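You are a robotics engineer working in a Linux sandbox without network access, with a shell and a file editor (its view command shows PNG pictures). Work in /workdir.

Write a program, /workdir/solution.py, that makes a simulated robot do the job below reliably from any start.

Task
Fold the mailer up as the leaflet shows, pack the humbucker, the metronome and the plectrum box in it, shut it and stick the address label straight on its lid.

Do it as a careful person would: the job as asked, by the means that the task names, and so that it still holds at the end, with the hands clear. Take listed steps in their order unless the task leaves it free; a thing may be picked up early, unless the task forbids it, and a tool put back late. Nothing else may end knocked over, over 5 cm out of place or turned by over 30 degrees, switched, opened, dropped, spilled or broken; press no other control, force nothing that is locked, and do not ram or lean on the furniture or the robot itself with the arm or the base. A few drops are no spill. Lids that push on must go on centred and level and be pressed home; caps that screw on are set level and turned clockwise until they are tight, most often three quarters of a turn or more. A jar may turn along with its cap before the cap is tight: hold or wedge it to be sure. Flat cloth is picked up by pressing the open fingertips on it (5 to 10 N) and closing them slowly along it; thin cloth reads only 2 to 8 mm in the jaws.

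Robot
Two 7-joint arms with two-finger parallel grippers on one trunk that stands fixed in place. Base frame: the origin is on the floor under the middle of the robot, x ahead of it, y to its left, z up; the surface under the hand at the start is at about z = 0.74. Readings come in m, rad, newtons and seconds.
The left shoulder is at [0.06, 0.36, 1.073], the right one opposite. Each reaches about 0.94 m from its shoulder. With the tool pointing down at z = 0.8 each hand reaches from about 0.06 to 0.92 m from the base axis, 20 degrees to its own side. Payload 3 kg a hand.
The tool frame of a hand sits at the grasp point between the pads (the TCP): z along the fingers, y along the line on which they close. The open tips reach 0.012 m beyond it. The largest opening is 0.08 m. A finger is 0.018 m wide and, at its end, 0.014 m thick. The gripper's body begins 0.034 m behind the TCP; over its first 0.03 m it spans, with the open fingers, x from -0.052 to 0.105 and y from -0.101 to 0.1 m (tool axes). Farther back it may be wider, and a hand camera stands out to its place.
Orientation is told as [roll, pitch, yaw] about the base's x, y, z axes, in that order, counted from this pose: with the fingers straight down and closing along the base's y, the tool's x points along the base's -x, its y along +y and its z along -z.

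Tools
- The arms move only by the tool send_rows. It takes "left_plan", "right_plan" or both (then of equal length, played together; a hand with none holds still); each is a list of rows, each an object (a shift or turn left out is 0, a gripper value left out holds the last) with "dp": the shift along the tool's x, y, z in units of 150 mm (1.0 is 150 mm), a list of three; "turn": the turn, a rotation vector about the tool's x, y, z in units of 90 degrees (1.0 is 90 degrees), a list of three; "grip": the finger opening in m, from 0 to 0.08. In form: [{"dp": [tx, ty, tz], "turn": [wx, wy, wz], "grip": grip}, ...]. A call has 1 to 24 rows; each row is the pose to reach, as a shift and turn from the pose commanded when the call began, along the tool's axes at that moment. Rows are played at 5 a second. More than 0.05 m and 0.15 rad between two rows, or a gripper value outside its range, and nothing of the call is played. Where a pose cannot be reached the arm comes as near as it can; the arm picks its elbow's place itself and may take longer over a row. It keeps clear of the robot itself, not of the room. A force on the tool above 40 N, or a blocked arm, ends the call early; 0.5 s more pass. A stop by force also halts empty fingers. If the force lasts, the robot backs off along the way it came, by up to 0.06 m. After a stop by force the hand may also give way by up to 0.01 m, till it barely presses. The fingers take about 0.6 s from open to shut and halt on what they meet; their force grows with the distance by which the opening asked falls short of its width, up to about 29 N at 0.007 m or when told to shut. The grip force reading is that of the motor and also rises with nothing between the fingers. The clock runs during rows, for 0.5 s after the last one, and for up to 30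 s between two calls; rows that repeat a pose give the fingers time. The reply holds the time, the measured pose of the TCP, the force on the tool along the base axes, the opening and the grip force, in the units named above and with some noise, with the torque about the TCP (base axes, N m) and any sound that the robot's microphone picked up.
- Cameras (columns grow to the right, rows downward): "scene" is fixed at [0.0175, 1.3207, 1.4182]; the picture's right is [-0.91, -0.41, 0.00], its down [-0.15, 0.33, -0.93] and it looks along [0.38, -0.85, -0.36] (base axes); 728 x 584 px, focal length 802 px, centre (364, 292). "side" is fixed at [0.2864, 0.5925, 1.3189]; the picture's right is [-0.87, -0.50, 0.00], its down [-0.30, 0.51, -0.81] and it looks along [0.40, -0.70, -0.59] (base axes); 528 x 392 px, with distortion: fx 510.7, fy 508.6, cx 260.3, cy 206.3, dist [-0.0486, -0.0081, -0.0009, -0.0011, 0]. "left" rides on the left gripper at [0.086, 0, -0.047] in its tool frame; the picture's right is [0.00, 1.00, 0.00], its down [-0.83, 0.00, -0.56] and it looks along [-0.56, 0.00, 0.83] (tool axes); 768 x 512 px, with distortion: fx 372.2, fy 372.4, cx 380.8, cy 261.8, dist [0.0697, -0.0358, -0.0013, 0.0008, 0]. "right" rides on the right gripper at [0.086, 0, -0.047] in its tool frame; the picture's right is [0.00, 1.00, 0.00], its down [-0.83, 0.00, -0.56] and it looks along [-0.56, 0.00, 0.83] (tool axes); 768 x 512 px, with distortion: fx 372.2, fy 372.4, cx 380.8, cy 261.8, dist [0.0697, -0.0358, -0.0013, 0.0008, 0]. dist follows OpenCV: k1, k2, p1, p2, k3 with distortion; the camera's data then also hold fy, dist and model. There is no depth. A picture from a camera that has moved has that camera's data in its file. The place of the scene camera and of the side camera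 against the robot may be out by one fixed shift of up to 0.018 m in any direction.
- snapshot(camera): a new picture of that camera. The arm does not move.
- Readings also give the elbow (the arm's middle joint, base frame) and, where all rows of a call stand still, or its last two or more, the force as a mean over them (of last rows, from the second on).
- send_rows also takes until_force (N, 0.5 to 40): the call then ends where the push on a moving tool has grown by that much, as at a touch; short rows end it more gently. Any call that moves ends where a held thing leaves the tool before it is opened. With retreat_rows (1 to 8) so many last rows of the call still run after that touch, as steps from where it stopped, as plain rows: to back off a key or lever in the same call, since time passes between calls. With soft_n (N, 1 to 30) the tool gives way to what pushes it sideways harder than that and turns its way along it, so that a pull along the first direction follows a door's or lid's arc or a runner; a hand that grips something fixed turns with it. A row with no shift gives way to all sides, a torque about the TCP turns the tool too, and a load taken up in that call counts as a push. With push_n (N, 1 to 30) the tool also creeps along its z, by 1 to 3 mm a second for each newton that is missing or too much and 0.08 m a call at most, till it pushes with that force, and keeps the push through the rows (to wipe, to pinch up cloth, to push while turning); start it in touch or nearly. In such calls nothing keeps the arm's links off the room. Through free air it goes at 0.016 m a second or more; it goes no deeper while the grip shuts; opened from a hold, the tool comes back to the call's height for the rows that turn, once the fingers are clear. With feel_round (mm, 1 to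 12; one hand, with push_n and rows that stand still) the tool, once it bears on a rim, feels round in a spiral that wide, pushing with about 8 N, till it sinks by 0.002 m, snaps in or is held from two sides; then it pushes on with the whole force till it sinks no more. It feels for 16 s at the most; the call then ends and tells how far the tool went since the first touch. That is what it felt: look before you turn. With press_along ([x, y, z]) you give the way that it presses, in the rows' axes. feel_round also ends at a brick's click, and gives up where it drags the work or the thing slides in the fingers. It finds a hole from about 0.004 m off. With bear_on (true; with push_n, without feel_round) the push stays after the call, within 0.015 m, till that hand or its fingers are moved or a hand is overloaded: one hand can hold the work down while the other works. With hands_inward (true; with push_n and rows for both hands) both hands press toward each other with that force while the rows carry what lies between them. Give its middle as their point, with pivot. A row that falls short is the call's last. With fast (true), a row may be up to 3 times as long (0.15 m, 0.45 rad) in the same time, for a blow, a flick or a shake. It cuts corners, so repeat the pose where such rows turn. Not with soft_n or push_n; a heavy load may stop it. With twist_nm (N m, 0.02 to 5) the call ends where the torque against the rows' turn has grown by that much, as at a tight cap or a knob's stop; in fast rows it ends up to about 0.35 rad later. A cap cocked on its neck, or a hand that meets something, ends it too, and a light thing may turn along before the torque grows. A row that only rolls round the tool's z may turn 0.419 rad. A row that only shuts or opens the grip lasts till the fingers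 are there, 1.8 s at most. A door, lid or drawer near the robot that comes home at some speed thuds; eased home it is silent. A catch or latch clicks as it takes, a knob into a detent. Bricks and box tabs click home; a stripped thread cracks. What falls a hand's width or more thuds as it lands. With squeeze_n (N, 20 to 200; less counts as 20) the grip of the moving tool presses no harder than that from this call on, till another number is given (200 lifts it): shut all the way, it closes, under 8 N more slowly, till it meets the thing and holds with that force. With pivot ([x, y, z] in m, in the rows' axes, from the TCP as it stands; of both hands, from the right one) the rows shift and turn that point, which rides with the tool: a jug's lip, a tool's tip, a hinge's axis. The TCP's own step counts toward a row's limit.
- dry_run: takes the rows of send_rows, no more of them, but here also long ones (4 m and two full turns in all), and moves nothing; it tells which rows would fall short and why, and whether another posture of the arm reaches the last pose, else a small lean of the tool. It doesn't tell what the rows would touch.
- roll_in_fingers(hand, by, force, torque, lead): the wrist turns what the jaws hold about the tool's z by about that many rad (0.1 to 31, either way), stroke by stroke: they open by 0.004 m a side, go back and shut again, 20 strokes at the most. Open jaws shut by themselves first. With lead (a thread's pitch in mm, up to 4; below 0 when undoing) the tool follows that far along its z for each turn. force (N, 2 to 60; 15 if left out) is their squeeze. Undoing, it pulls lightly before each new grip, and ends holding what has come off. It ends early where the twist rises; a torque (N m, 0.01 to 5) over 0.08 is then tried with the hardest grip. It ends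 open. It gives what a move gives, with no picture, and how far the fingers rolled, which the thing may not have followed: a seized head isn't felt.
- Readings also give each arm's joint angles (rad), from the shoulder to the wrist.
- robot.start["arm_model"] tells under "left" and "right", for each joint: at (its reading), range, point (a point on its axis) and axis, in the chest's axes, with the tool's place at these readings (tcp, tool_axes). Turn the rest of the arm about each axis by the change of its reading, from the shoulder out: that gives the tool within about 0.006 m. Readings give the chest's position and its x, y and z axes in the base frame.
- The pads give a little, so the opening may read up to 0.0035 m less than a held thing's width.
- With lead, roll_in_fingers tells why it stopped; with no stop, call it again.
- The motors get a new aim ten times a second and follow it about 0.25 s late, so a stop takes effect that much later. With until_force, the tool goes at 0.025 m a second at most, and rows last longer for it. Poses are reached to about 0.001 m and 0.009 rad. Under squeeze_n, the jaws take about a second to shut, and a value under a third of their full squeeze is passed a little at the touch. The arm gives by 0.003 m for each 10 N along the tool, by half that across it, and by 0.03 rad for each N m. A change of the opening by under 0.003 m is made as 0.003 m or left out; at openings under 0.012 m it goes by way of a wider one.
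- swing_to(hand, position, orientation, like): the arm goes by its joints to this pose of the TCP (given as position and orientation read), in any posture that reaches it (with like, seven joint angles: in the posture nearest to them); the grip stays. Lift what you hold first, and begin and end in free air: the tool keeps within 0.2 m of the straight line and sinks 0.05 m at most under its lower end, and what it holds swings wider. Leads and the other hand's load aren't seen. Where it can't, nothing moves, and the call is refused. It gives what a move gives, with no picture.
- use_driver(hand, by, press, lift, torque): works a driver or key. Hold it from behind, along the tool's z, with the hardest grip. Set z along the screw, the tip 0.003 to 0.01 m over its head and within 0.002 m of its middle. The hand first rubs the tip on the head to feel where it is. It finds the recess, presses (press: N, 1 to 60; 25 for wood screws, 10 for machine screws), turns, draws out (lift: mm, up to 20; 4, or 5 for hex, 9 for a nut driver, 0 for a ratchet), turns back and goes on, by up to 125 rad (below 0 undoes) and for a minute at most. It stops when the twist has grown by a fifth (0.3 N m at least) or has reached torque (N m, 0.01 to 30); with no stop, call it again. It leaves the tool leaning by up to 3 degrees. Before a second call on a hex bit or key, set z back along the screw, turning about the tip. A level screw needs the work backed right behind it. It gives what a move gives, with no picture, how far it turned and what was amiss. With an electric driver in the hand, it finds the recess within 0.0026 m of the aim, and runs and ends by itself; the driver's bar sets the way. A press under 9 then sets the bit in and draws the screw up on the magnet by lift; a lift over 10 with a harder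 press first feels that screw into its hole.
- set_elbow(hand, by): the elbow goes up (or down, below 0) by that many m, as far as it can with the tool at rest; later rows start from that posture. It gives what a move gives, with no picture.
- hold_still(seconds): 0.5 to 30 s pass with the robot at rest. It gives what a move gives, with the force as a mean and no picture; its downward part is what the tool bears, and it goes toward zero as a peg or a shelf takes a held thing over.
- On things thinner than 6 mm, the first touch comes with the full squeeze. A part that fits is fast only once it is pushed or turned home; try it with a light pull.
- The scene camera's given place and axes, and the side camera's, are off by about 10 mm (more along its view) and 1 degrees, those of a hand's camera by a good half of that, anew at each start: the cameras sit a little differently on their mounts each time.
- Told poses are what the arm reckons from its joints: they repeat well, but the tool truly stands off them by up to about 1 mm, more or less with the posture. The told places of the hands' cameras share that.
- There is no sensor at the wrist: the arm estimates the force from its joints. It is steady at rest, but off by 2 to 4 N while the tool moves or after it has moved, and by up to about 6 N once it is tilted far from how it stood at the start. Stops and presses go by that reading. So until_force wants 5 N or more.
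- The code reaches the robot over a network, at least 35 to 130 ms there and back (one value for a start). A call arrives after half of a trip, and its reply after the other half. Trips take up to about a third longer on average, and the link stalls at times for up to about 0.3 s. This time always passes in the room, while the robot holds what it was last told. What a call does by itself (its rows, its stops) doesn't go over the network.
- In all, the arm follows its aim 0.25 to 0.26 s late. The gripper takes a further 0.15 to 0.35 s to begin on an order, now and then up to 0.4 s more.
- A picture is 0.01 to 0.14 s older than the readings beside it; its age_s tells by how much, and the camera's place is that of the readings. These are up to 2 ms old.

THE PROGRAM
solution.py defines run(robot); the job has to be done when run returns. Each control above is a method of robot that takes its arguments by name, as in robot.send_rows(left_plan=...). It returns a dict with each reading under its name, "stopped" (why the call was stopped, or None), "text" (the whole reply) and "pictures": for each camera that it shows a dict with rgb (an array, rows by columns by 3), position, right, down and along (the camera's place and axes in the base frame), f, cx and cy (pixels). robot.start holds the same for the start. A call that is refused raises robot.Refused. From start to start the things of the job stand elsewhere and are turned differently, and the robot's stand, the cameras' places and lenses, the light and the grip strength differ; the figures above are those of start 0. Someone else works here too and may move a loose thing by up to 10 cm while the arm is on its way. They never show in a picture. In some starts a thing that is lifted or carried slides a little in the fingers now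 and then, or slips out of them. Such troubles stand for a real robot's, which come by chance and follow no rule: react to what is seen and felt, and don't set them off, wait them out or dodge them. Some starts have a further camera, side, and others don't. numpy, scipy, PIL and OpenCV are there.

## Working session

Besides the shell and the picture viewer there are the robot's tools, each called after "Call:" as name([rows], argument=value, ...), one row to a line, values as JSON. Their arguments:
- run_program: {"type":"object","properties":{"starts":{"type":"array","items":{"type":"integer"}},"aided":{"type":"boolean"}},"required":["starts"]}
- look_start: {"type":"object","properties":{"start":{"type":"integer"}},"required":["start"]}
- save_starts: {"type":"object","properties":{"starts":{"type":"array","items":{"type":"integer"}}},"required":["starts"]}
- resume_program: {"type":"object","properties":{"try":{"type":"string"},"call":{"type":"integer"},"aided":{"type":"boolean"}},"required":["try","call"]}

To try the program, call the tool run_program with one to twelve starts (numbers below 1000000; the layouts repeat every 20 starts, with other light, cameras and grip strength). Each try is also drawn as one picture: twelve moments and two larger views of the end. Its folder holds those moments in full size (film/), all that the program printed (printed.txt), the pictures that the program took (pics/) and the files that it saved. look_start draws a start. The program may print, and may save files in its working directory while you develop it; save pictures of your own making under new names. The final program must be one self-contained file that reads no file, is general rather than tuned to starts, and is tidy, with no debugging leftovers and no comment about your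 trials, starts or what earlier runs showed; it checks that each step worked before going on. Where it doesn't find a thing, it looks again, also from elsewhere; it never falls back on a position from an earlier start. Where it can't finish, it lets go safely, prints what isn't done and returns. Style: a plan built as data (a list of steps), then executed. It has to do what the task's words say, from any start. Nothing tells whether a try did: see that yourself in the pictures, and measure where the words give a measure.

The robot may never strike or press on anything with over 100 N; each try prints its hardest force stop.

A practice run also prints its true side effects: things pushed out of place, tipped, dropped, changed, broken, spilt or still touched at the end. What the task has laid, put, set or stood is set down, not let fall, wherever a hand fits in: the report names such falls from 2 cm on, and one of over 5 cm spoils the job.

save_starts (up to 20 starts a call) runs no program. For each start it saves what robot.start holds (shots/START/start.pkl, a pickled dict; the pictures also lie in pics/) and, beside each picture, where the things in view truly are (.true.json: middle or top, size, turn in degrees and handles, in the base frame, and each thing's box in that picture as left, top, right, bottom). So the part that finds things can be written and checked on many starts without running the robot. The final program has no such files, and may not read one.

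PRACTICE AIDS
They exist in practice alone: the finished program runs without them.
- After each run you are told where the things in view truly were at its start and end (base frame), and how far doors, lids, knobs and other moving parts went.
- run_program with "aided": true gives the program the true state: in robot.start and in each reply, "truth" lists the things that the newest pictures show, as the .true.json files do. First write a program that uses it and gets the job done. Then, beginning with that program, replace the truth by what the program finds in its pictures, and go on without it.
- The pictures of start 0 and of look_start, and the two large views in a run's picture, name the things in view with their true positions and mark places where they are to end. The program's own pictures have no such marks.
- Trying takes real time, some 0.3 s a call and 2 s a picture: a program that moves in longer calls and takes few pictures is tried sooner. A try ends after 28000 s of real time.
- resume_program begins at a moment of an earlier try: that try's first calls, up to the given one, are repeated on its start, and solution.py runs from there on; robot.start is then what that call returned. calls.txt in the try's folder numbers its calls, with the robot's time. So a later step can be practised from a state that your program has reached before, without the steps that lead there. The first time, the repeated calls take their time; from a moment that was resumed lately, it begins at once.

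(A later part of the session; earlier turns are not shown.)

```bash
cd /workdir && cat src/c_model.py src/d_eyes.py; cat dev/st.py dev/ed.py
```

```text
# ---------------------------------------------------------------- the things of the job

CARD = 2.8                      # thickness of the card
HINGE = CARD / 2                # height of the creases in the flat blank
TOP = 55.6                      # height of the folded box
# For each item: its size (the fingers close across its width), the colour that tells it, how far that colour
# spreads round its middle, and the block that shows against the table (the humbucker's sides mirror the table).
Item = namedtuple("Item", "length width colour mark shown")
ITEMS = {
    "humbucker": Item(84, 38, "silver", (36, 8), (68.5, 37, 17, 18)),
    "metronome": Item(40, 64, "green", (8, 8), (39, 62.5, 0, 16)),
    "plectrum box": Item(38, 50, "red", (30, 42), (38, 50, 0, 17)),
}
LABEL = (80, 60)
FEEDER_TOP = 76.0


def oblong(u0, u1, v0, v1):
    return [(u0, v0), (u1, v0), (u1, v1), (u0, v1)]


def prism(outline, z0, z1):
    return np.array([(u, v, z) for z in (z0, z1) for u, v in outline], float)


def mailer_panels():
    """For each panel of the blank: its parent, a point on its crease, the crease's axis, its corners."""
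    tuck = [(82, 204.1)] + [tuple((60, 228.3) + 22 * unit(a)) for a in range(0, 91, 15)]
    ear = [(95, 55), (138, 55), (142.2, 59), (142.2, 86.9), (117.5, 101.3), (95, 102.6)]
    wing = [(87, 106), (97, 110), (107, 116.5), (117.5, 128), (124.5, 139), (130, 150), (130, 182.2), (87, 197.5)]
    panels = {
        "floor": (None, (0, 51.5), (-1, 0), oblong(-98.3, 98.3, -51.5, 51.5)),
        "front wall": ("floor", (0, -51.5), (-1, 0), oblong(-95, 95, -104.5, -51.5)),
        "back wall": ("floor", (0, 51.5), (1, 0), oblong(-95, 95, 51.5, 104.4)),
        "lid": ("back wall", (0, 104.4), (1, 0), oblong(-87, 87, 104.4, 204.1)),
        "tuck flap": ("lid", (0, 204.1), (1, 0), tuck + [(-u, v) for u, v in tuck]),
    }
    for side, hand in zip((-1, 1), HANDS):
        for name, parent, crease, outline in (
                ("front ear", "front wall", 95, [(u, -v) for u, v in ear]),
                ("back ear", "back wall", 95, ear),
                ("lid wing", "lid", 87, wing),
                ("outer wall", "floor", 98.3, oblong(98.3, 151.1, -52.8, 52.8)),
                ("wall top", hand + " outer wall", 151.1, oblong(151.1, 158, -48.7, 48.7)),
                ("inner wall", hand + " wall top", 158, [(158, -48.7), (209, -45.4), (209, 45.4), (158, 48.7)])):
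            panels[f"{hand} {name}"] = (parent, (side * crease, 0), (0, -side), [(side * u, v) for u, v in outline])
    return {name: (parent, vec(*point, HINGE), vec(*axis, 0), prism(outline, 0, CARD))
            for name, (parent, point, axis, outline) in panels.items()}


PANELS = mailer_panels()
SPRINGY = ("floor", "front wall", "back wall", "lid", "tuck flap", "left lid wing", "right lid wing")


def folded(angles):
    """The mailer's panels as solids in its own frame, with its creases at these angles."""
    moves, solids = {None: (np.eye(3), np.zeros(3))}, []
    for name, (parent, point, axis, corners) in PANELS.items():
        R, shift = moves[parent]
        Q = turn(axis, angles.get(name, 0))
        R, shift = moves[name] = R @ Q, shift + R @ (point - Q @ point)
        solids.append(corners @ R.T + shift)
    return solids


def block(length, width, z0, z1):
    return prism(oblong(-length / 2, length / 2, -width / 2, width / 2), z0, z1)


def morph(mask, operation, size):
    return cv2.morphologyEx(np.uint8(mask), operation, np.ones((size, size), np.uint8)) > 0


def fringe(solids, margin, z=0, count=40):
    """Points at height z round the solids' footprint, that far outside it (inside, below 0)."""
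    canvas = np.zeros((800, 800), np.uint8)
    for solid in solids:
        cv2.fillConvexPoly(canvas, cv2.convexHull(np.int32(solid[:, :2] + 400.5)), 1)
    canvas = np.uint8(morph(canvas, cv2.MORPH_CLOSE, 7))
    disc = cv2.getStructuringElement(cv2.MORPH_ELLIPSE, (2 * abs(margin) + 1,) * 2)
    canvas = (cv2.dilate if margin > 0 else cv2.erode)(canvas, disc)
    line = max(cv2.findContours(canvas, cv2.RETR_EXTERNAL, cv2.CHAIN_APPROX_NONE)[0], key=len)[:, 0] - 400
    return np.insert(line[np.linspace(0, len(line), count, endpoint=False).astype(int)] * 1.0, 2, z, 1)


def placed(points, x, y, yaw):
    return points @ spin(yaw).T + (x, y, TABLE_Z)


def mailer_at(place, angles):
    return [placed(solid, *place) for solid in folded(angles)]


FEEDER = prism(oblong(-62, 62, -8, 112), 0, FEEDER_TOP)           # in the frame of the label that it holds out
HAND = fringe([block(64, 202, 0, 0), prism(oblong(-52, 105, -20, 20), 0, 0)], 1, count=60)   # seen from above


# ---------------------------------------------------------------- seeing

MOUNT_SLACK = (8, 8, 12, 1, 1, 1)     # how far a camera's place and turn may be off


def warmth(rgb):
    """The picture's red against blue, red against green, and brightness."""
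    red, green, blue = cv2.split(cv2.GaussianBlur(rgb.astype(np.float32), (0, 0), 0.8) + 8)
    return np.log(red / blue), np.log(red / green), (red + green + blue) / 3


class Camera:
    """What is known of a hand's camera: the table's colour in it, and how its mount is off."""

    def __init__(self, picture):
        hue, flush, level = warmth(picture["rgb"])
        table = (level > 45) & (hue < np.quantile(hue[level > 45], 0.25))
        self.hue, self.flush = np.median(hue[table]), np.median(flush[table])
        self.error = np.zeros(len(MOUNT_SLACK))


class View:
    """A picture, with its pixels sorted by colour."""

    def __init__(self, camera, picture, opening):
        self.camera, self.picture = camera, picture
        self.place = vec(*picture["position"]) * 1000
        self.axes = np.array([picture[axis] for axis in ("right", "down", "along")], float).T
        self.rgb = cv2.GaussianBlur(picture["rgb"].astype(np.float32), (0, 0), 0.8)
        hue, flush, level = warmth(picture["rgb"])
        hue, flush = hue - camera.hue, flush - camera.flush
        level = level / np.median(level[(hue < 0.2) & (level > 45)].tolist() or 100)
        table, red = (hue < 0.2) & (level > 0.36) & (level < 1.55), flush > 0.75
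        card = (hue > 0.7) & ~red
        grey = ~(table | card | red)
        green = np.uint8(grey & (level > 0.7) & (flush - 0.55 * hue < -0.05))
        green = cv2.dilate(cv2.erode(green, np.ones((3, 3), np.uint8)), np.ones((17, 17), np.uint8)) > 0
        white = grey & (level > 1.3)
        mailer = card | morph(card, cv2.MORPH_DILATE, 13) & morph(table, cv2.MORPH_DILATE, 13) & ~table & (level < 0.7)
        colours = {"table": table, "card": card, "mailer": mailer, "not mailer": ~mailer, "ground": table | card, "thing": grey | red,
                   "red": red, "green": green, "not green": ~green, "silver": grey & (level > 0.8) & ~green,
                   "dark": grey & (level < 0.9), "white": white, "not white": ~white}
        clear = self.without_fingers(opening)
        self.colours = {name: (mask & clear).astype(np.float32) for name, mask in colours.items()}
        self.colours["seen"] = clear.astype(np.float32)

    def without_fingers(self, opening):
        mask = np.ones(self.rgb.shape[:2], np.uint8)
        lens = vec(86, 0, -47)
        axes = np.array([(0, 1, 0), (-0.83, 0, -0.56), (-0.56, 0, 0.83)])
        for side in (-1, 1):
            finger = [(x, side * (opening / 2 + y), z) for x in (-11, 12)
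                      for y, z in ((-2, 13), (15, 13), (-2, -8), (8, -25), (27, -25))]
            pixels = self.project(self.place + (finger - lens) @ axes.T @ self.axes.T)
            cv2.fillConvexPoly(mask, cv2.convexHull(pixels.astype(np.int32)), 0)
        return mask > 0

    def project(self, points):
        error, picture = self.camera.error, self.picture
        q = (points - self.place - self.axes @ error[:3]) @ (self.axes @ turn(error[3:]))
        depth = np.maximum(q[..., 2], 1)
        x, y = q[..., 0] / depth, q[..., 1] / depth
        k1, k2, p1, p2, k3 = picture.get("dist", (0,) * 5)
        r2 = np.minimum(x * x + y * y, 1.8)
        gain = 1 + r2 * (k1 + r2 * (k2 + r2 * k3))
        x, y = (x * gain + 2 * p1 * x * y + p2 * (r2 + 2 * x * x) * (r2 < 1.8),
                y * gain + 2 * p2 * x * y + p1 * (r2 + 2 * y * y) * (r2 < 1.8))
        pixels = np.stack([picture["f"] * x + picture["cx"], picture.get("fy", picture["f"]) * y + picture["cy"]], -1)
        return np.clip(pixels, -9000, 9000)

    def read(self, colour, points):
        """How much of that colour each of the points shows."""
        return sample(self.colours[colour], self.project(points))

    def cover(self, solids):
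        """How much more card than background the solids cover."""
        mask = np.zeros(self.rgb.shape[:2], np.uint8)
        for solid in solids:
            cv2.fillConvexPoly(mask, cv2.convexHull(np.int32(self.project(solid))), 1)
        card, table, seen = (cv2.mean(self.colours[name], mask)[0] for name in ("card", "table", "seen"))
        return cv2.countNonZero(mask) * (1.5 * card - 0.5 * table - 0.5 * seen)

    def outline(self, solids):
        """Points on the solids' silhouette, each as two corners, a share between them and a normal."""
        corners = self.project(np.vstack(solids)).astype(np.float32)
        ahead = (np.vstack(solids) - self.place) @ self.axes[:, 2] > 40
        covered, rows, first = np.zeros(self.rgb.shape[:2], np.uint8), [], 0
        for solid in solids:
            own = np.arange(first, first + len(solid))
            first += len(solid)
            if not ahead[own].all():
                continue
            hull = own[cv2.convexHull(corners[own], returnPoints=False)[:, 0]]
            cv2.fillConvexPoly(covered, np.int32(corners[hull] * 16), 1, shift=4)
            for a, b in zip(hull, np.roll(hull, -1)):
                dx, dy = corners[b] - corners[a]
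                length = math.hypot(dx, dy)
                count = min(int(length / 5), 60)
                rows += [(a, b, (i + 0.5) / count, dy / length, -dx / length) for i in range(count)]
        rows = np.array(rows).reshape(-1, 5)
        pixels = self.project(along(np.vstack(solids), rows))
        free = sample(covered, pixels[:, None] + rows[:, None, 3:] * [[2], [4]]).max(1, initial=0) == 0
        return rows[free & (sample(self.colours["seen"], pixels) > 0.5)]

    def edges(self, solids, inside, outside, reach):
        """The silhouette's points that have an edge between the two colours near, and those edges."""
        rows = self.outline(solids)
        start = self.project(along(np.vstack(solids), rows))
        offsets = np.arange(-reach - 3, reach + 4)
        line = start[:, None] + rows[:, None, 3:] * offsets[:, None]
        gate = sample(self.colours[inside], line)[:, :-6] * sample(self.colours[outside], line)[:, 6:] > 0.5
        shade = sample(self.rgb, line)
        slope = np.abs(shade[:, 2:] - shade[:, :-2]).sum(-1)
        best = (gate * slope[:, 2:-2] * (1 - 0.5 * np.abs(offsets[3:-3]) / reach)).argmax(1)
        near = best[:, None] + np.arange(1, 4)
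        weights = np.take_along_axis(slope, near, 1) ** 2 + 1e-6
        shift = (offsets[1:-1][near] * weights).sum(1) / weights.sum(1)
        found = gate.any(1)
        return rows[found], (start + rows[:, 3:] * shift[:, None])[found]


def sample(image, pixels):
    if not pixels.size:
        return np.zeros(pixels.shape[:-1] + image.shape[2:])
    grid = pixels.reshape(len(pixels), -1, 2).astype(np.float32)
    return cv2.remap(image, grid, None, cv2.INTER_LINEAR).reshape(pixels.shape[:-1] + image.shape[2:])


def along(corners, rows):
    a, b = corners[rows[:, 0].astype(int)], corners[rows[:, 1].astype(int)]
    return a + (b - a) * rows[:, 2:3]


def scores(views, probes, places):
    """For each place (x, y, yaw) of a thing, how well the probes show their colours.

    A probe is a colour and the points, in the thing's own frame, that should have it.
    """
    score = np.ones(len(places))
    for yaw in np.unique(places[:, 2]):
        chosen = places[:, 2] == yaw
        for colour, points in probes:
            points = placed(points, 0, 0, yaw) + places[chosen, None] * (1, 1, 0)
            pixels = [view.project(points) for view in views]
            hits, seen = (sum(sample(view.colours[name], p) for view, p in zip(views, pixels))
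                          for name in (colour, "seen"))
            score[chosen] *= ((hits + 0.003) / (seen + 0.01)).mean(1)
    return score


def grid(centre, reach, step):
    axes = [c + s * np.arange(-int(r / s), int(r / s) + 1) for c, r, s in zip(centre, reach, step)]
    return np.stack(np.meshgrid(*axes), -1).reshape(-1, 3).astype(float)


def locate(views, probes, centre, reach, step):
    """The best place within reach of centre, and its score: search coarsely, then round the best few."""
    places, step = grid(centre, reach, step), vec(*step)
    for count in (20, 3):
        best = places[np.argsort(-scores(views, probes, places))[:count]]
        step = step / 2.5
        places = np.vstack([grid(place, step * 1.5, step) for place in best])
    score = scores(views, probes, places)
    return places[score.argmax()], score.max()


def fit(views, shape, guess, slack, inside, outside="table", reaches=(9, 6, 4, 3, 3)):
    """Adjust the values that shape turns into solids until their silhouette lies on the pictures' edges.

    Gives the values and the share of the silhouette that lies on an edge.
    """
    values = guess = vec(*guess)
    for reach in reaches:
        solids = shape(values)
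        matches = [view.edges(solids, inside, outside, reach) for view in views]

        def gaps(values):
            corners = np.vstack(shape(values))
            return np.concatenate([((view.project(along(corners, rows)) - edges) * rows[:, 3:]).sum(1)
                                   for view, (rows, edges) in zip(views, matches)])

        def misfit(values):
            gap = gaps(values)
            return np.append(0.3 * gap / (1 + (3 * gap / reach) ** 2) ** 0.375, (values - guess) / slack)

        values = least_squares(misfit, values, x_scale=slack, max_nfev=12).x
    solids = shape(values)
    return values, np.sum(np.abs(gaps(values)) < 2) / max(sum(len(view.outline(solids)) for view in views), 1)


def find_mailer(views, centre, reach, angles):
    solids = folded(angles)
    faces = np.vstack([solid.mean(0) + 0.7 * (solid[::3] - solid.mean(0)) for solid in solids])
    probes = [("card", fringe(solids, -10) if not angles else faces), ("not mailer", fringe(solids, 10))]
    return locate(views, probes, centre, reach, (18, 18, 9))[0]


def find_angles(views, place, angles, names):
    """The crease angles, with those named chosen anew from their whole range."""
    angles, tried = dict(angles), np.arange(0, 101, 4.0)
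    for name in names:
        cover = [sum(view.cover(mailer_at(place, {**angles, name: a})) for view in views) for a in tried]
        angles[name] = tried[np.argmax(cover - 4 * np.abs(tried - angles.get(name, 0)))]
    return angles


def fit_mailer(views, place, angles, names):
    """The mailer's place and the named crease angles near those given, and how well they fit."""
    values, share = fit(views, lambda values: mailer_at(values[:3], {**angles, **dict(zip(names, values[3:]))}),
                        (*place, *map(angles.get, names)), (8, 8, 3) + (4,) * len(names), "mailer", "not mailer",
                        (16, 10, 6, 4, 3))
    return values[:3], {**angles, **dict(zip(names, values[3:]))}, share


def calibrate(views, cameras, place):
    """Find how the cameras are off from their pictures of the flat blank. Gives its place and the fit."""
    def shape(values):
        for camera, error in zip(cameras, values[3:].reshape(2, -1)):
            camera.error = error
        return mailer_at(values[:3], {})

    values, share = fit(views, shape, (*place, *np.zeros(12)), (20, 20, 10) + MOUNT_SLACK * 2, "card", "table",
                        (24, 16, 10, 6, 4, 3))
    return values[:3], share


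def shows_in_box(views, name, centre, reach, by_colour=False):
    """Whether something of the item's size, and its colour if asked, lies within reach of centre."""
    item = ITEMS[name]
    probes = [("thing", fringe([block(*item.shown)], -8, 19, 16)), (item.colour, block(*item.mark, 19, 19)[:4] * (0.7, 0.7, 1))]
    return locate(views, probes[:1 + by_colour], centre, reach, (5, 5, 15))[1] > 0.5


def find_item(views, name, centre, reach):
    """The item's place if it shows within reach of centre, else None."""
    item = ITEMS[name]
    solid = block(*item.shown)
    probes = [("thing", fringe([solid], -4, 16, 16)), ("ground", fringe([solid], 14, 10, 16)),
              (item.colour, block(*item.mark, 17, 17)[:4])]
    if item.colour != "green":
        probes.append(("not green", fringe([solid], -12, 17, 12)))
    place, score = locate(views, probes, (*centre, 0), (*reach, 89), (10, 10, 20))
    place, share = max((fit(views, lambda place: [placed(solid, *place)], place + (0, 0, yaw), (15, 15, 25),
                            "thing", "ground") for yaw in (0, 90)), key=lambda result: result[1])
    return place if score > 0.5 and share > 0.55 else None


def find_label(views, centre, reach, z, behind=()):
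    """The place of the label lying at height z if it shows within reach of centre, else None."""
    solid = block(*LABEL, z - 0.2, z)
    probes = [("white", fringe([solid], -4, z, 16)), ("not white", fringe([solid], 10, z, 16)), *behind]
    place, score = locate(views, probes, centre, reach, (10, 10, 15))
    place, share = fit(views, lambda place: [placed(solid, *place)], place, (15, 15, 25), "white", "not white")
    return place if score > 0.45 and share > 0.55 else None


def find_edge(views):
    """How far ahead the table begins. Only cameras above the table see its edge without its side."""
    x, y = np.meshgrid(np.arange(150, 560, 0.5), np.arange(-420, 420, 10.0))
    points = np.stack([x, y, np.full_like(x, TABLE_Z)], -1)
    starts = []
    for view in views:
        table, other = view.read("table", points) > 0.5, view.read("seen", points) - view.read("ground", points) > 0.5
        for on, off in zip(table, other):
            i = np.argmax(np.convolve(on, np.ones(30))[29:] == 30)
            if i > 20 and off[i - 20:i - 4].all() and x[0, i] < view.place[0] - 20:
                starts.append(x[0, i])
    if len(starts) < 10:
        raise Trouble("the table's edge is not in sight")
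    starts = vec(*starts)
    near = np.abs(starts[:, None] - starts) < 4
    return np.median(starts[near[near.sum(1).argmax()]])


import sys,glob,json,pickle,re; sys.path.insert(0,'/workdir/dev'); from picat import pics
exec(''.join(open(f).read() for f in sorted(glob.glob('/workdir/src/[a-j]_*.py'))))
np.set_printoptions(precision=1,suppress=True,linewidth=200)
def state(run,i):
    st=pickle.load(open(f'/workdir/runs/{run}/state{i}.pkl','rb'))[0]; job=Job.__new__(Job)
    for k,v in st.items():
        if k=='cameras': v={h:Camera.__new__(Camera) for h in v}; [v[h].__dict__.update(st[k][h]) for h in v]
        if k in('room','bulky') and v is not None: v=Room(v)
        setattr(job,k,v)
    return job
def load(f,cam,w):
    d=json.load(open(f[:-4]+'.json')); d=d.get('camera',d); d['rgb']=cv2.imread(f)[...,::-1].copy(); return View(cam,d,w)
def sub(f,a,b,n=1):
    p=f'/workdir/src/{f}.py'; s=open(p).read(); assert s.count(a)>=1,(f,a); open(p,'w').write(s.replace(a,b) if n==0 else s.replace(a,b,n))
def between(f,a,b,new):
    p=f'/workdir/src/{f}.py'; s=open(p).read(); i=s.index(a); j=s.index(b,i+1) if b else len(s); open(p,'w').write(s[:i]+new+s[j:])
```

```bash
cd /workdir && for r in runs/084_*; do echo "### $r"; grep -v "^==\|^   mailer\|^   humb\|share\|true label\|^ *$\|   edge" $r/printed.txt | cut -c1-200; done; cat tr.sh; cat sim/t18.py
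```

```text
### runs/084_start200
   [241] fold_end/lock_end/square_up: stopped in row 4 (left hand): the held thing left the tool; the commanded pose is now the measured one
   [251] fold_end/lock_end/square_up: stopped in row 3 (left hand): the held thing left the tool; the commanded pose is now the measured one
   [315] fold_end/lock_end/square_up/leave_front_wall/swing: stopped in row 1 (left hand): the held thing left the tool; the commanded pose is now the measured one
   [376] fold_end/lock_end/square_up: stopped in row 5 (left hand): the held thing left the tool; the commanded pose is now the measured one
Not done: fold and lock the left end, fold and lock the right end, pack the humbucker, pack the metronome, pack the plectrum box, fold the lid's left wing, fold the lid's right wing, crease the tuck f
### runs/084_start201
   [221] fold_end/lock_end:  heard: click
   [274] fold_end/lock_end: stopped in row 3 (right hand): the held thing left the tool; the commanded pose is now the measured one
   [281] fold_end/lock_end:  heard: click
   [523] shut_lid: stopped in row 1 (right hand): the held thing left the tool; the commanded pose is now the measured one
   [526] shut_lid: stopped in row 1 (right hand): the held thing left the tool; the commanded pose is now the measured one
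   label in hand [519.6  44.9 -89.2] meant [518.2  45.1 -90.7]
   label on lid [522.2  47.7 -90.6] {}
   label on lid [522.2  47.7 -90.6] {}
   label on lid [522.2  47.9 -90.5] {}
The mailer is packed, shut and labelled.
### runs/084_start203
   [237] fold_end/lock_end:  heard: click
   [290] fold_end/lock_end: stopped in row 4 (right hand): the held thing left the tool; the commanded pose is now the measured one
   [291] fold_end/lock_end:  heard: click
   [538] shut_lid: stopped in row 1 (right hand): the held thing left the tool; the commanded pose is now the measured one
   label in hand [503.4  44.9 -90.6] meant [505.5  45.  -90.7]
   label on lid [504.2  44.2 -92.3] {}
   label on lid [504.3  44.2 -92.3] {}
   label on lid [504.5  44.3 -92.3] {}
The mailer is packed, shut and labelled.
### runs/084_start205
   [282] fold_end/lock_end/square_up: stopped in row 3 (left hand): the held thing left the tool; the commanded pose is now the measured one
   [349] fold_end/lock_end/square_up: stopped in row 5 (left hand): the held thing left the tool; the commanded pose is now the measured one
   [359] fold_end/lock_end/square_up: stopped in row 3 (left hand): the held thing left the tool; the commanded pose is now the measured one
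   [417] fold_end/lock_end/square_up: stopped in row 5 (left hand): the held thing left the tool; the commanded pose is now the measured one
   [427] fold_end/lock_end/square_up: stopped in row 3 (left hand): the held thing left the tool; the commanded pose is now the measured one
   [438] fold_end/lock_end:  heard: click
   [491] fold_end/lock_end: stopped in row 5 (right hand): the held thing left the tool; the commanded pose is now the measured one
   [493] fold_end/lock_end:  heard: click
Trouble while trying to fold the lid's left wing: the front wall is not in the fingers
Trouble while trying to fold the lid's left wing: the front wall is not in the fingers
   [703] fold_wing/take_front_wall: stopped in row 6 (right hand): the force on the tool passed its limit at 40 N (the readings are from after the stop); the commanded pose is now the measured one
Trouble while trying to fold the lid's left wing: stopped in row 6 (right hand): the force on the tool passed its limit at 40 N (the readings are from after the stop); the commanded pose is now the me
Not done: fold the lid's left wing, fold the lid's right wing, crease the tuck flap, fold the tuck flap, shut the lid, lay the label on the lid, press the label on straight
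### runs/084_start206
   [234] fold_end/lock_end:  heard: click
   [294] fold_end/lock_end:  heard: click
   [539] shut_lid: stopped in row 2 (right hand): the held thing left the tool; the commanded pose is now the measured one
   [569] stick_label/peel_label: stopped in row 15 (right hand): the force on the tool passed its limit at 40 N (the readings are from after the stop); the commanded pose is now the measured one
Trouble while trying to lay the label on the lid: stopped in row 15 (right hand): the force on the tool passed its limit at 40 N (the readings are from after the stop); the commanded pose is now the m
   label on lid None {}
   label in hand [510.6  36.3 -86.5] meant [510.   41.2 -90.2]
   label in hand [510.6  42.  -90.8] meant [509.7  46.1 -93.9]
   label on lid [ 516.5   44.3 -105.6] {}
   label on lid [ 516.5   44.3 -105.6] {}
   label on lid [ 516.8   44.6 -105.5] {}
   label on lid [ 516.9   44.5 -105.5] {}
   label on lid [ 517.1   44.8 -105.4] {}
   label on lid [ 517.3   44.8 -105.4] {}
   label on lid [ 517.7   45.1 -105.4] {}
Not done: press the label on straight
### runs/084_start208
   [246] fold_end/lock_end:  heard: click
   [297] fold_end/lock_end/roll_side_wall: stopped in row 1 (right hand): the held thing left the tool; the commanded pose is now the measured one
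   [300] fold_end/lock_end: stopped in row 5 (right hand): the held thing left the tool; the commanded pose is now the measured one
   [308] fold_end/lock_end:  heard: click
   [404] pack/fetch/carry: stopped in row 8 (left hand): the held thing left the tool; the commanded pose is now the measured one
   [415] pack/fetch/carry: stopped in row 5 (left hand): the held thing left the tool; the commanded pose is now the measured one
   [576] shut_lid: stopped in row 1 (right hand): the held thing left the tool; the commanded pose is now the measured one
   [579] shut_lid: stopped in row 1 (right hand): the held thing left the tool; the commanded pose is now the measured one
   [606] stick_label/peel_label: stopped in row 14 (right hand): the force on the tool passed its limit at 40 N (the readings are from after the stop); the commanded pose is now the measured one
Trouble while trying to lay the label on the lid: stopped in row 14 (right hand): the force on the tool passed its limit at 40 N (the readings are from after the stop); the commanded pose is now the m
   label on lid None {}
   [642] stick_label/peel_label: stopped in row 15 (right hand): the force on the tool passed its limit at 40 N (the readings are from after the stop); the commanded pose is now the measured one
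Trouble while trying to lay the label on the lid: stopped in row 15 (right hand): the force on the tool passed its limit at 40 N (the readings are from after the stop); the commanded pose is now the m
   label on lid None {}
   label in hand [507.7  42.6 -90. ] meant [509.3  43.  -90.1]
   label on lid [508.4  41.9 -89.5] {}
   label on lid [508.3  41.9 -89.5] {}
   label on lid [509.   42.4 -89.4] {}
The mailer is packed, shut and labelled.
### runs/084_start210
   [66] make_room/carry: stopped in row 5 (left hand): the held thing left the tool; the commanded pose is now the measured one
   [117] lay_out_blank/move: stopped in row 15 (right hand): the force on the tool passed its limit at 40 N (the readings are from after the stop); the commanded pose is now the measured one
Trouble while trying to lay out the blank: stopped in row 15 (right hand): the force on the tool passed its limit at 40 N (the readings are from after the stop); the commanded pose is now the measured
   [274] fold_end/lock_end:  heard: click
   [326] fold_end/lock_end: stopped in row 10 (right hand): the held thing left the tool; the commanded pose is now the measured one
   [328] fold_end/lock_end:  heard: click
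   [357] pack/fetch/carry: stopped in row 8 (left hand): the held thing left the tool; the commanded pose is now the measured one
   [367] pack/fetch/carry: stopped in row 2 (left hand): the held thing left the tool; the commanded pose is now the measured one
   [602] shut_lid: stopped in row 2 (right hand): the held thing left the tool; the commanded pose is now the measured one
   [604] shut_lid: stopped in row 1 (right hand): the held thing left the tool; the commanded pose is now the measured one
   [607] shut_lid: stopped in row 1 (right hand): the held thing left the tool; the commanded pose is now the measured one
   label in hand [514.2  40.5 -85.7] meant [513.4  43.9 -90. ]
   label in hand [513.2  43.6 -90.3] meant [512.8  47.4 -94.3]
   label on lid [508.3  47.8 -95.1] {}
   label on lid [508.3  47.8 -95.1] {}
   label on lid [508.9  48.2 -95.1] {}
The mailer is packed, shut and labelled.
### runs/084_start216
   [115] lay_out_blank/move: stopped in row 14 (right hand): the force on the tool passed its limit at 40 N (the readings are from after the stop); the commanded pose is now the measured one
Trouble while trying to lay out the blank: stopped in row 14 (right hand): the force on the tool passed its limit at 40 N (the readings are from after the stop); the commanded pose is now the measured
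   [326] fold_end/lock_end:  heard: click
   [379] fold_end/lock_end: stopped in row 7 (right hand): the held thing left the tool; the commanded pose is now the measured one heard: click
   [623] shut_lid: stopped in row 2 (right hand): the held thing left the tool; the commanded pose is now the measured one
   [625] shut_lid: stopped in row 1 (right hand): the held thing left the tool; the commanded pose is now the measured one
   label in hand [506.8  45.8 -89.8] meant [508.4  45.4 -90.4]
   label on lid [511.1  45.2 -90.5] {}
   label on lid [511.   45.2 -90.5] {}
   label on lid [511.3  45.2 -90.3] {}
The mailer is packed, shut and labelled.
#!/bin/bash
# tr.sh run from to [q]: trace lines
sed -n "$2,$3p" runs/$1/trace.txt | grep -v 'snapshot' | sed 's/  */ /g; s/\[ /[/g; s/send_rows //; s/ (the readings.*//; s/stopped in/STOP/' | if [ -z "$4" ]; then sed 's/ q\[[^]]*\]//g'; else cat; fi | cut -c1-260
"""packing onward in the replica from a folded empty box"""
import sys; exec(open('/workdir/sim/whole.py').read().split("if __name__")[0])
n=int(sys.argv[1]); X=max(510,EDGE[n]+70); LAY[n]=dict(LAY[n],mailer=(X,60,-90),**{k:(X-60+dx,340,yaw) for k,dx,yaw in zip(ITEMS,(0,100,190),(60,20,-30))})
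R=lsim.Robot; rest={k:90 for k in PANELS}; rest.update({'lid':6,'tuck flap':0,'left lid wing':0,'right lid wing':0,'floor':0})
class Closed(R):
    def __init__(s,*a,**k): R.__init__(s,*a,rest=rest,**k)
lsim.Robot=Closed; world(n); lsim.Robot=R
job=Job(r); survey(job); job.sites['packing']=vec(X,60,-90); job.angles={k:v for k,v in rest.items() if v}; job.locked=set(side_wall('left')+side_wall('right'))
for side in(-1,1): job.arms.swing(job.box(side).hand,station(job.box(side)))
for i in range(9,int(sys.argv[2])+1):
    play(job,i,i); B=Frame(*true('mailer')); print('     in box',*[np.r_[B.local(np.r_[true(k)[:2],0])[:2],wrap(true(k)[2]-B.yaw-90,180)] for k in ITEMS])
```

```bash
cd /workdir && ./tr.sh 084_start210 112 119 q; ./tr.sh 084_start216 110 117 q; grep "edge" runs/084_start21[06]/printed.txt | cut -c1-200; sed -n 115,118p runs/084_start210/calls.txt | cut -c1-300
```

```text
112 hold_still lay_out_blank/look/views_from/wait t=156.6 L p[550.3 177.2 982.3] F[0.5 -0.4 -0.6] w79.7 q[0.59, 0.04, -0.24, 2.26, 0.02, 0.84, -1.23] R p[551.6 -222.8 981.2] F[3.2 0.9 2.7] w80.0 q[0.64, 0.01, -0.37, 2.31, 0.0, 0.83, -1.3] 
115 lay_out_blank/move t=161.0 L p[702.1 80.7 754.8] F[-0.7 0.5 -0.5] w5.3 q[0.68, 0.95, -0.32, 1.51, 0.39, 0.74, 0.2] R p[400.1 -125.6 755.3] F[1.3 0.8 1.2] w5.2 q[0.68, 0.39, -0.04, 2.63, 0.14, 0.12, 0.5] 
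116 lay_out_blank/move t=162.2 L p[701.7 80.7 754.3] F[-0.5 0.2 -0.2] w5.3 q[0.68, 0.95, -0.32, 1.51, 0.39, 0.74, 0.2] R p[400. -125.8 752.8] F[1.4 0.9 0.7] w5.2 q[0.68, 0.4, -0.04, 2.62, 0.14, 0.11, 0.5] 
117 lay_out_blank/move t=168.1 L p[605. 139.8 753.4] F[2.1 3.5 0. ] w4.7 q[0.72, 0.7, -0.31, 2.02, 0.42, 0.48, 0.11] R p[422.6 -164. 752.9] F[0.1 -2.3 1.6] w4.6 q[0.56, 0.4, -0.04, 2.63, 0.12, 0.12, 0.4] STOP row 15 (right hand): the force on the tool passed i
118 back_off t=169.4 L p[608.9 146.7 757.6] F[9.5 16.3 1.3] w47.1 q[0.72, 0.69, -0.32, 2.02, 0.42, 0.48, 0.12] R p[419.3 -169.3 752.8] F[-4.9 -11. 4.9] w2.9 q[0.56, 0.39, -0.04, 2.64, 0.12, 0.12, 0.4] 
119 back_off t=173.4 L p[604.2 138.2 1000.3] F[-0.2 -0.6 -0.8] w49.9 q[0.84, 0.21, -0.48, 2.02, 0.11, 0.94, 0.32] R p[422.1 -164.5 752.6] F[2.6 -1. 0.3] w5.2 q[0.56, 0.4, -0.04, 2.63, 0.12, 0.12, 0.4] 
110 hold_still lay_out_blank/look/views_from/wait t=151.4 L p[566.5 185.9 982. ] F[-0.1 1.7 -1. ] w79.7 q[0.6, 0.08, -0.27, 2.22, 0.03, 0.85, -1.26] R p[566.3 -214.5 982.3] F[0. -1.3 0.1] w79.9 q[0.66, 0.05, -0.38, 2.26, 0.02, 0.84, -1.31] 
113 lay_out_blank/move t=156.0 L p[482.5 143.8 755.1] F[-0.9 0.7 0.3] w5.7 q[0.7, 0.48, -0.17, 2.43, 0.32, 0.25, 0.24] R p[650.7 -172.3 755.4] F[-0.7 0.1 0.6] w5.6 q[0.62, 0.76, -0.31, 1.89, 0.4, 0.56, 0.05] 
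114 lay_out_blank/move t=157.2 L p[482.8 143.9 754.1] F[-1. 0.6 0.8] w5.7 q[0.7, 0.49, -0.17, 2.42, 0.32, 0.25, 0.24] R p[650.8 -172. 753.6] F[-0.3 0.1 0.4] w5.6 q[0.62, 0.76, -0.3, 1.88, 0.4, 0.56, 0.04] 
115 lay_out_blank/move t=164.2 L p[435.7 250.7 754. ] F[0.4 1.2 -0.8] w5.7 q[0.45, 0.38, -0.09, 2.68, 0.36, 0.09, 0.02] R p[633.1 -34.8 754.6] F[-0.4 -1.1 0.7] w5.6 q[0.8, 0.84, -0.3, 1.72, 0.39, 0.64, 0.28] STOP row 14 (right hand): the force on the tool pass
116 back_off t=165.5 L p[435.8 250.5 757.1] F[0.1 1.3 -1. ] w50.3 q[0.46, 0.37, -0.09, 2.69, 0.35, 0.09, 0.02] R p[633.3 -34.8 754.6] F[-0.1 -0.9 0.2] w5.6 q[0.8, 0.84, -0.3, 1.72, 0.39, 0.64, 0.28] 
117 back_off t=169.5 L p[435.1 251.1 1000.2] F[-0.1 1.1 0.1] w50.3 q[0.6, -0.4, -0.32, 2.67, -0.17, 0.86, 0.41] R p[633.3 -34.9 754.6] F[1. -0.6 -0.3] w5.6 q[0.8, 0.84, -0.3, 1.72, 0.39, 0.64, 0.28] 
runs/084_start210/printed.txt:   edge 349.0 {'front': array([424.,  40., -90.]), 'left': array([510.,  10., -90.]), 'right': array([510., 120., -90.]), 'packing': array([510.,  60., -90.])} [array([ 0
runs/084_start216/printed.txt:   edge 299.5 {'front': array([374.5,  40. , -90. ]), 'left': array([510.,  15., -90.]), 'right': array([510., 170., -90.]), 'packing': array([510.,  65., -90.])} [array(
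115 161.0 s send_rows
116 162.2 s send_rows
117 168.1 s send_rows
118 169.4 s send_rows
```

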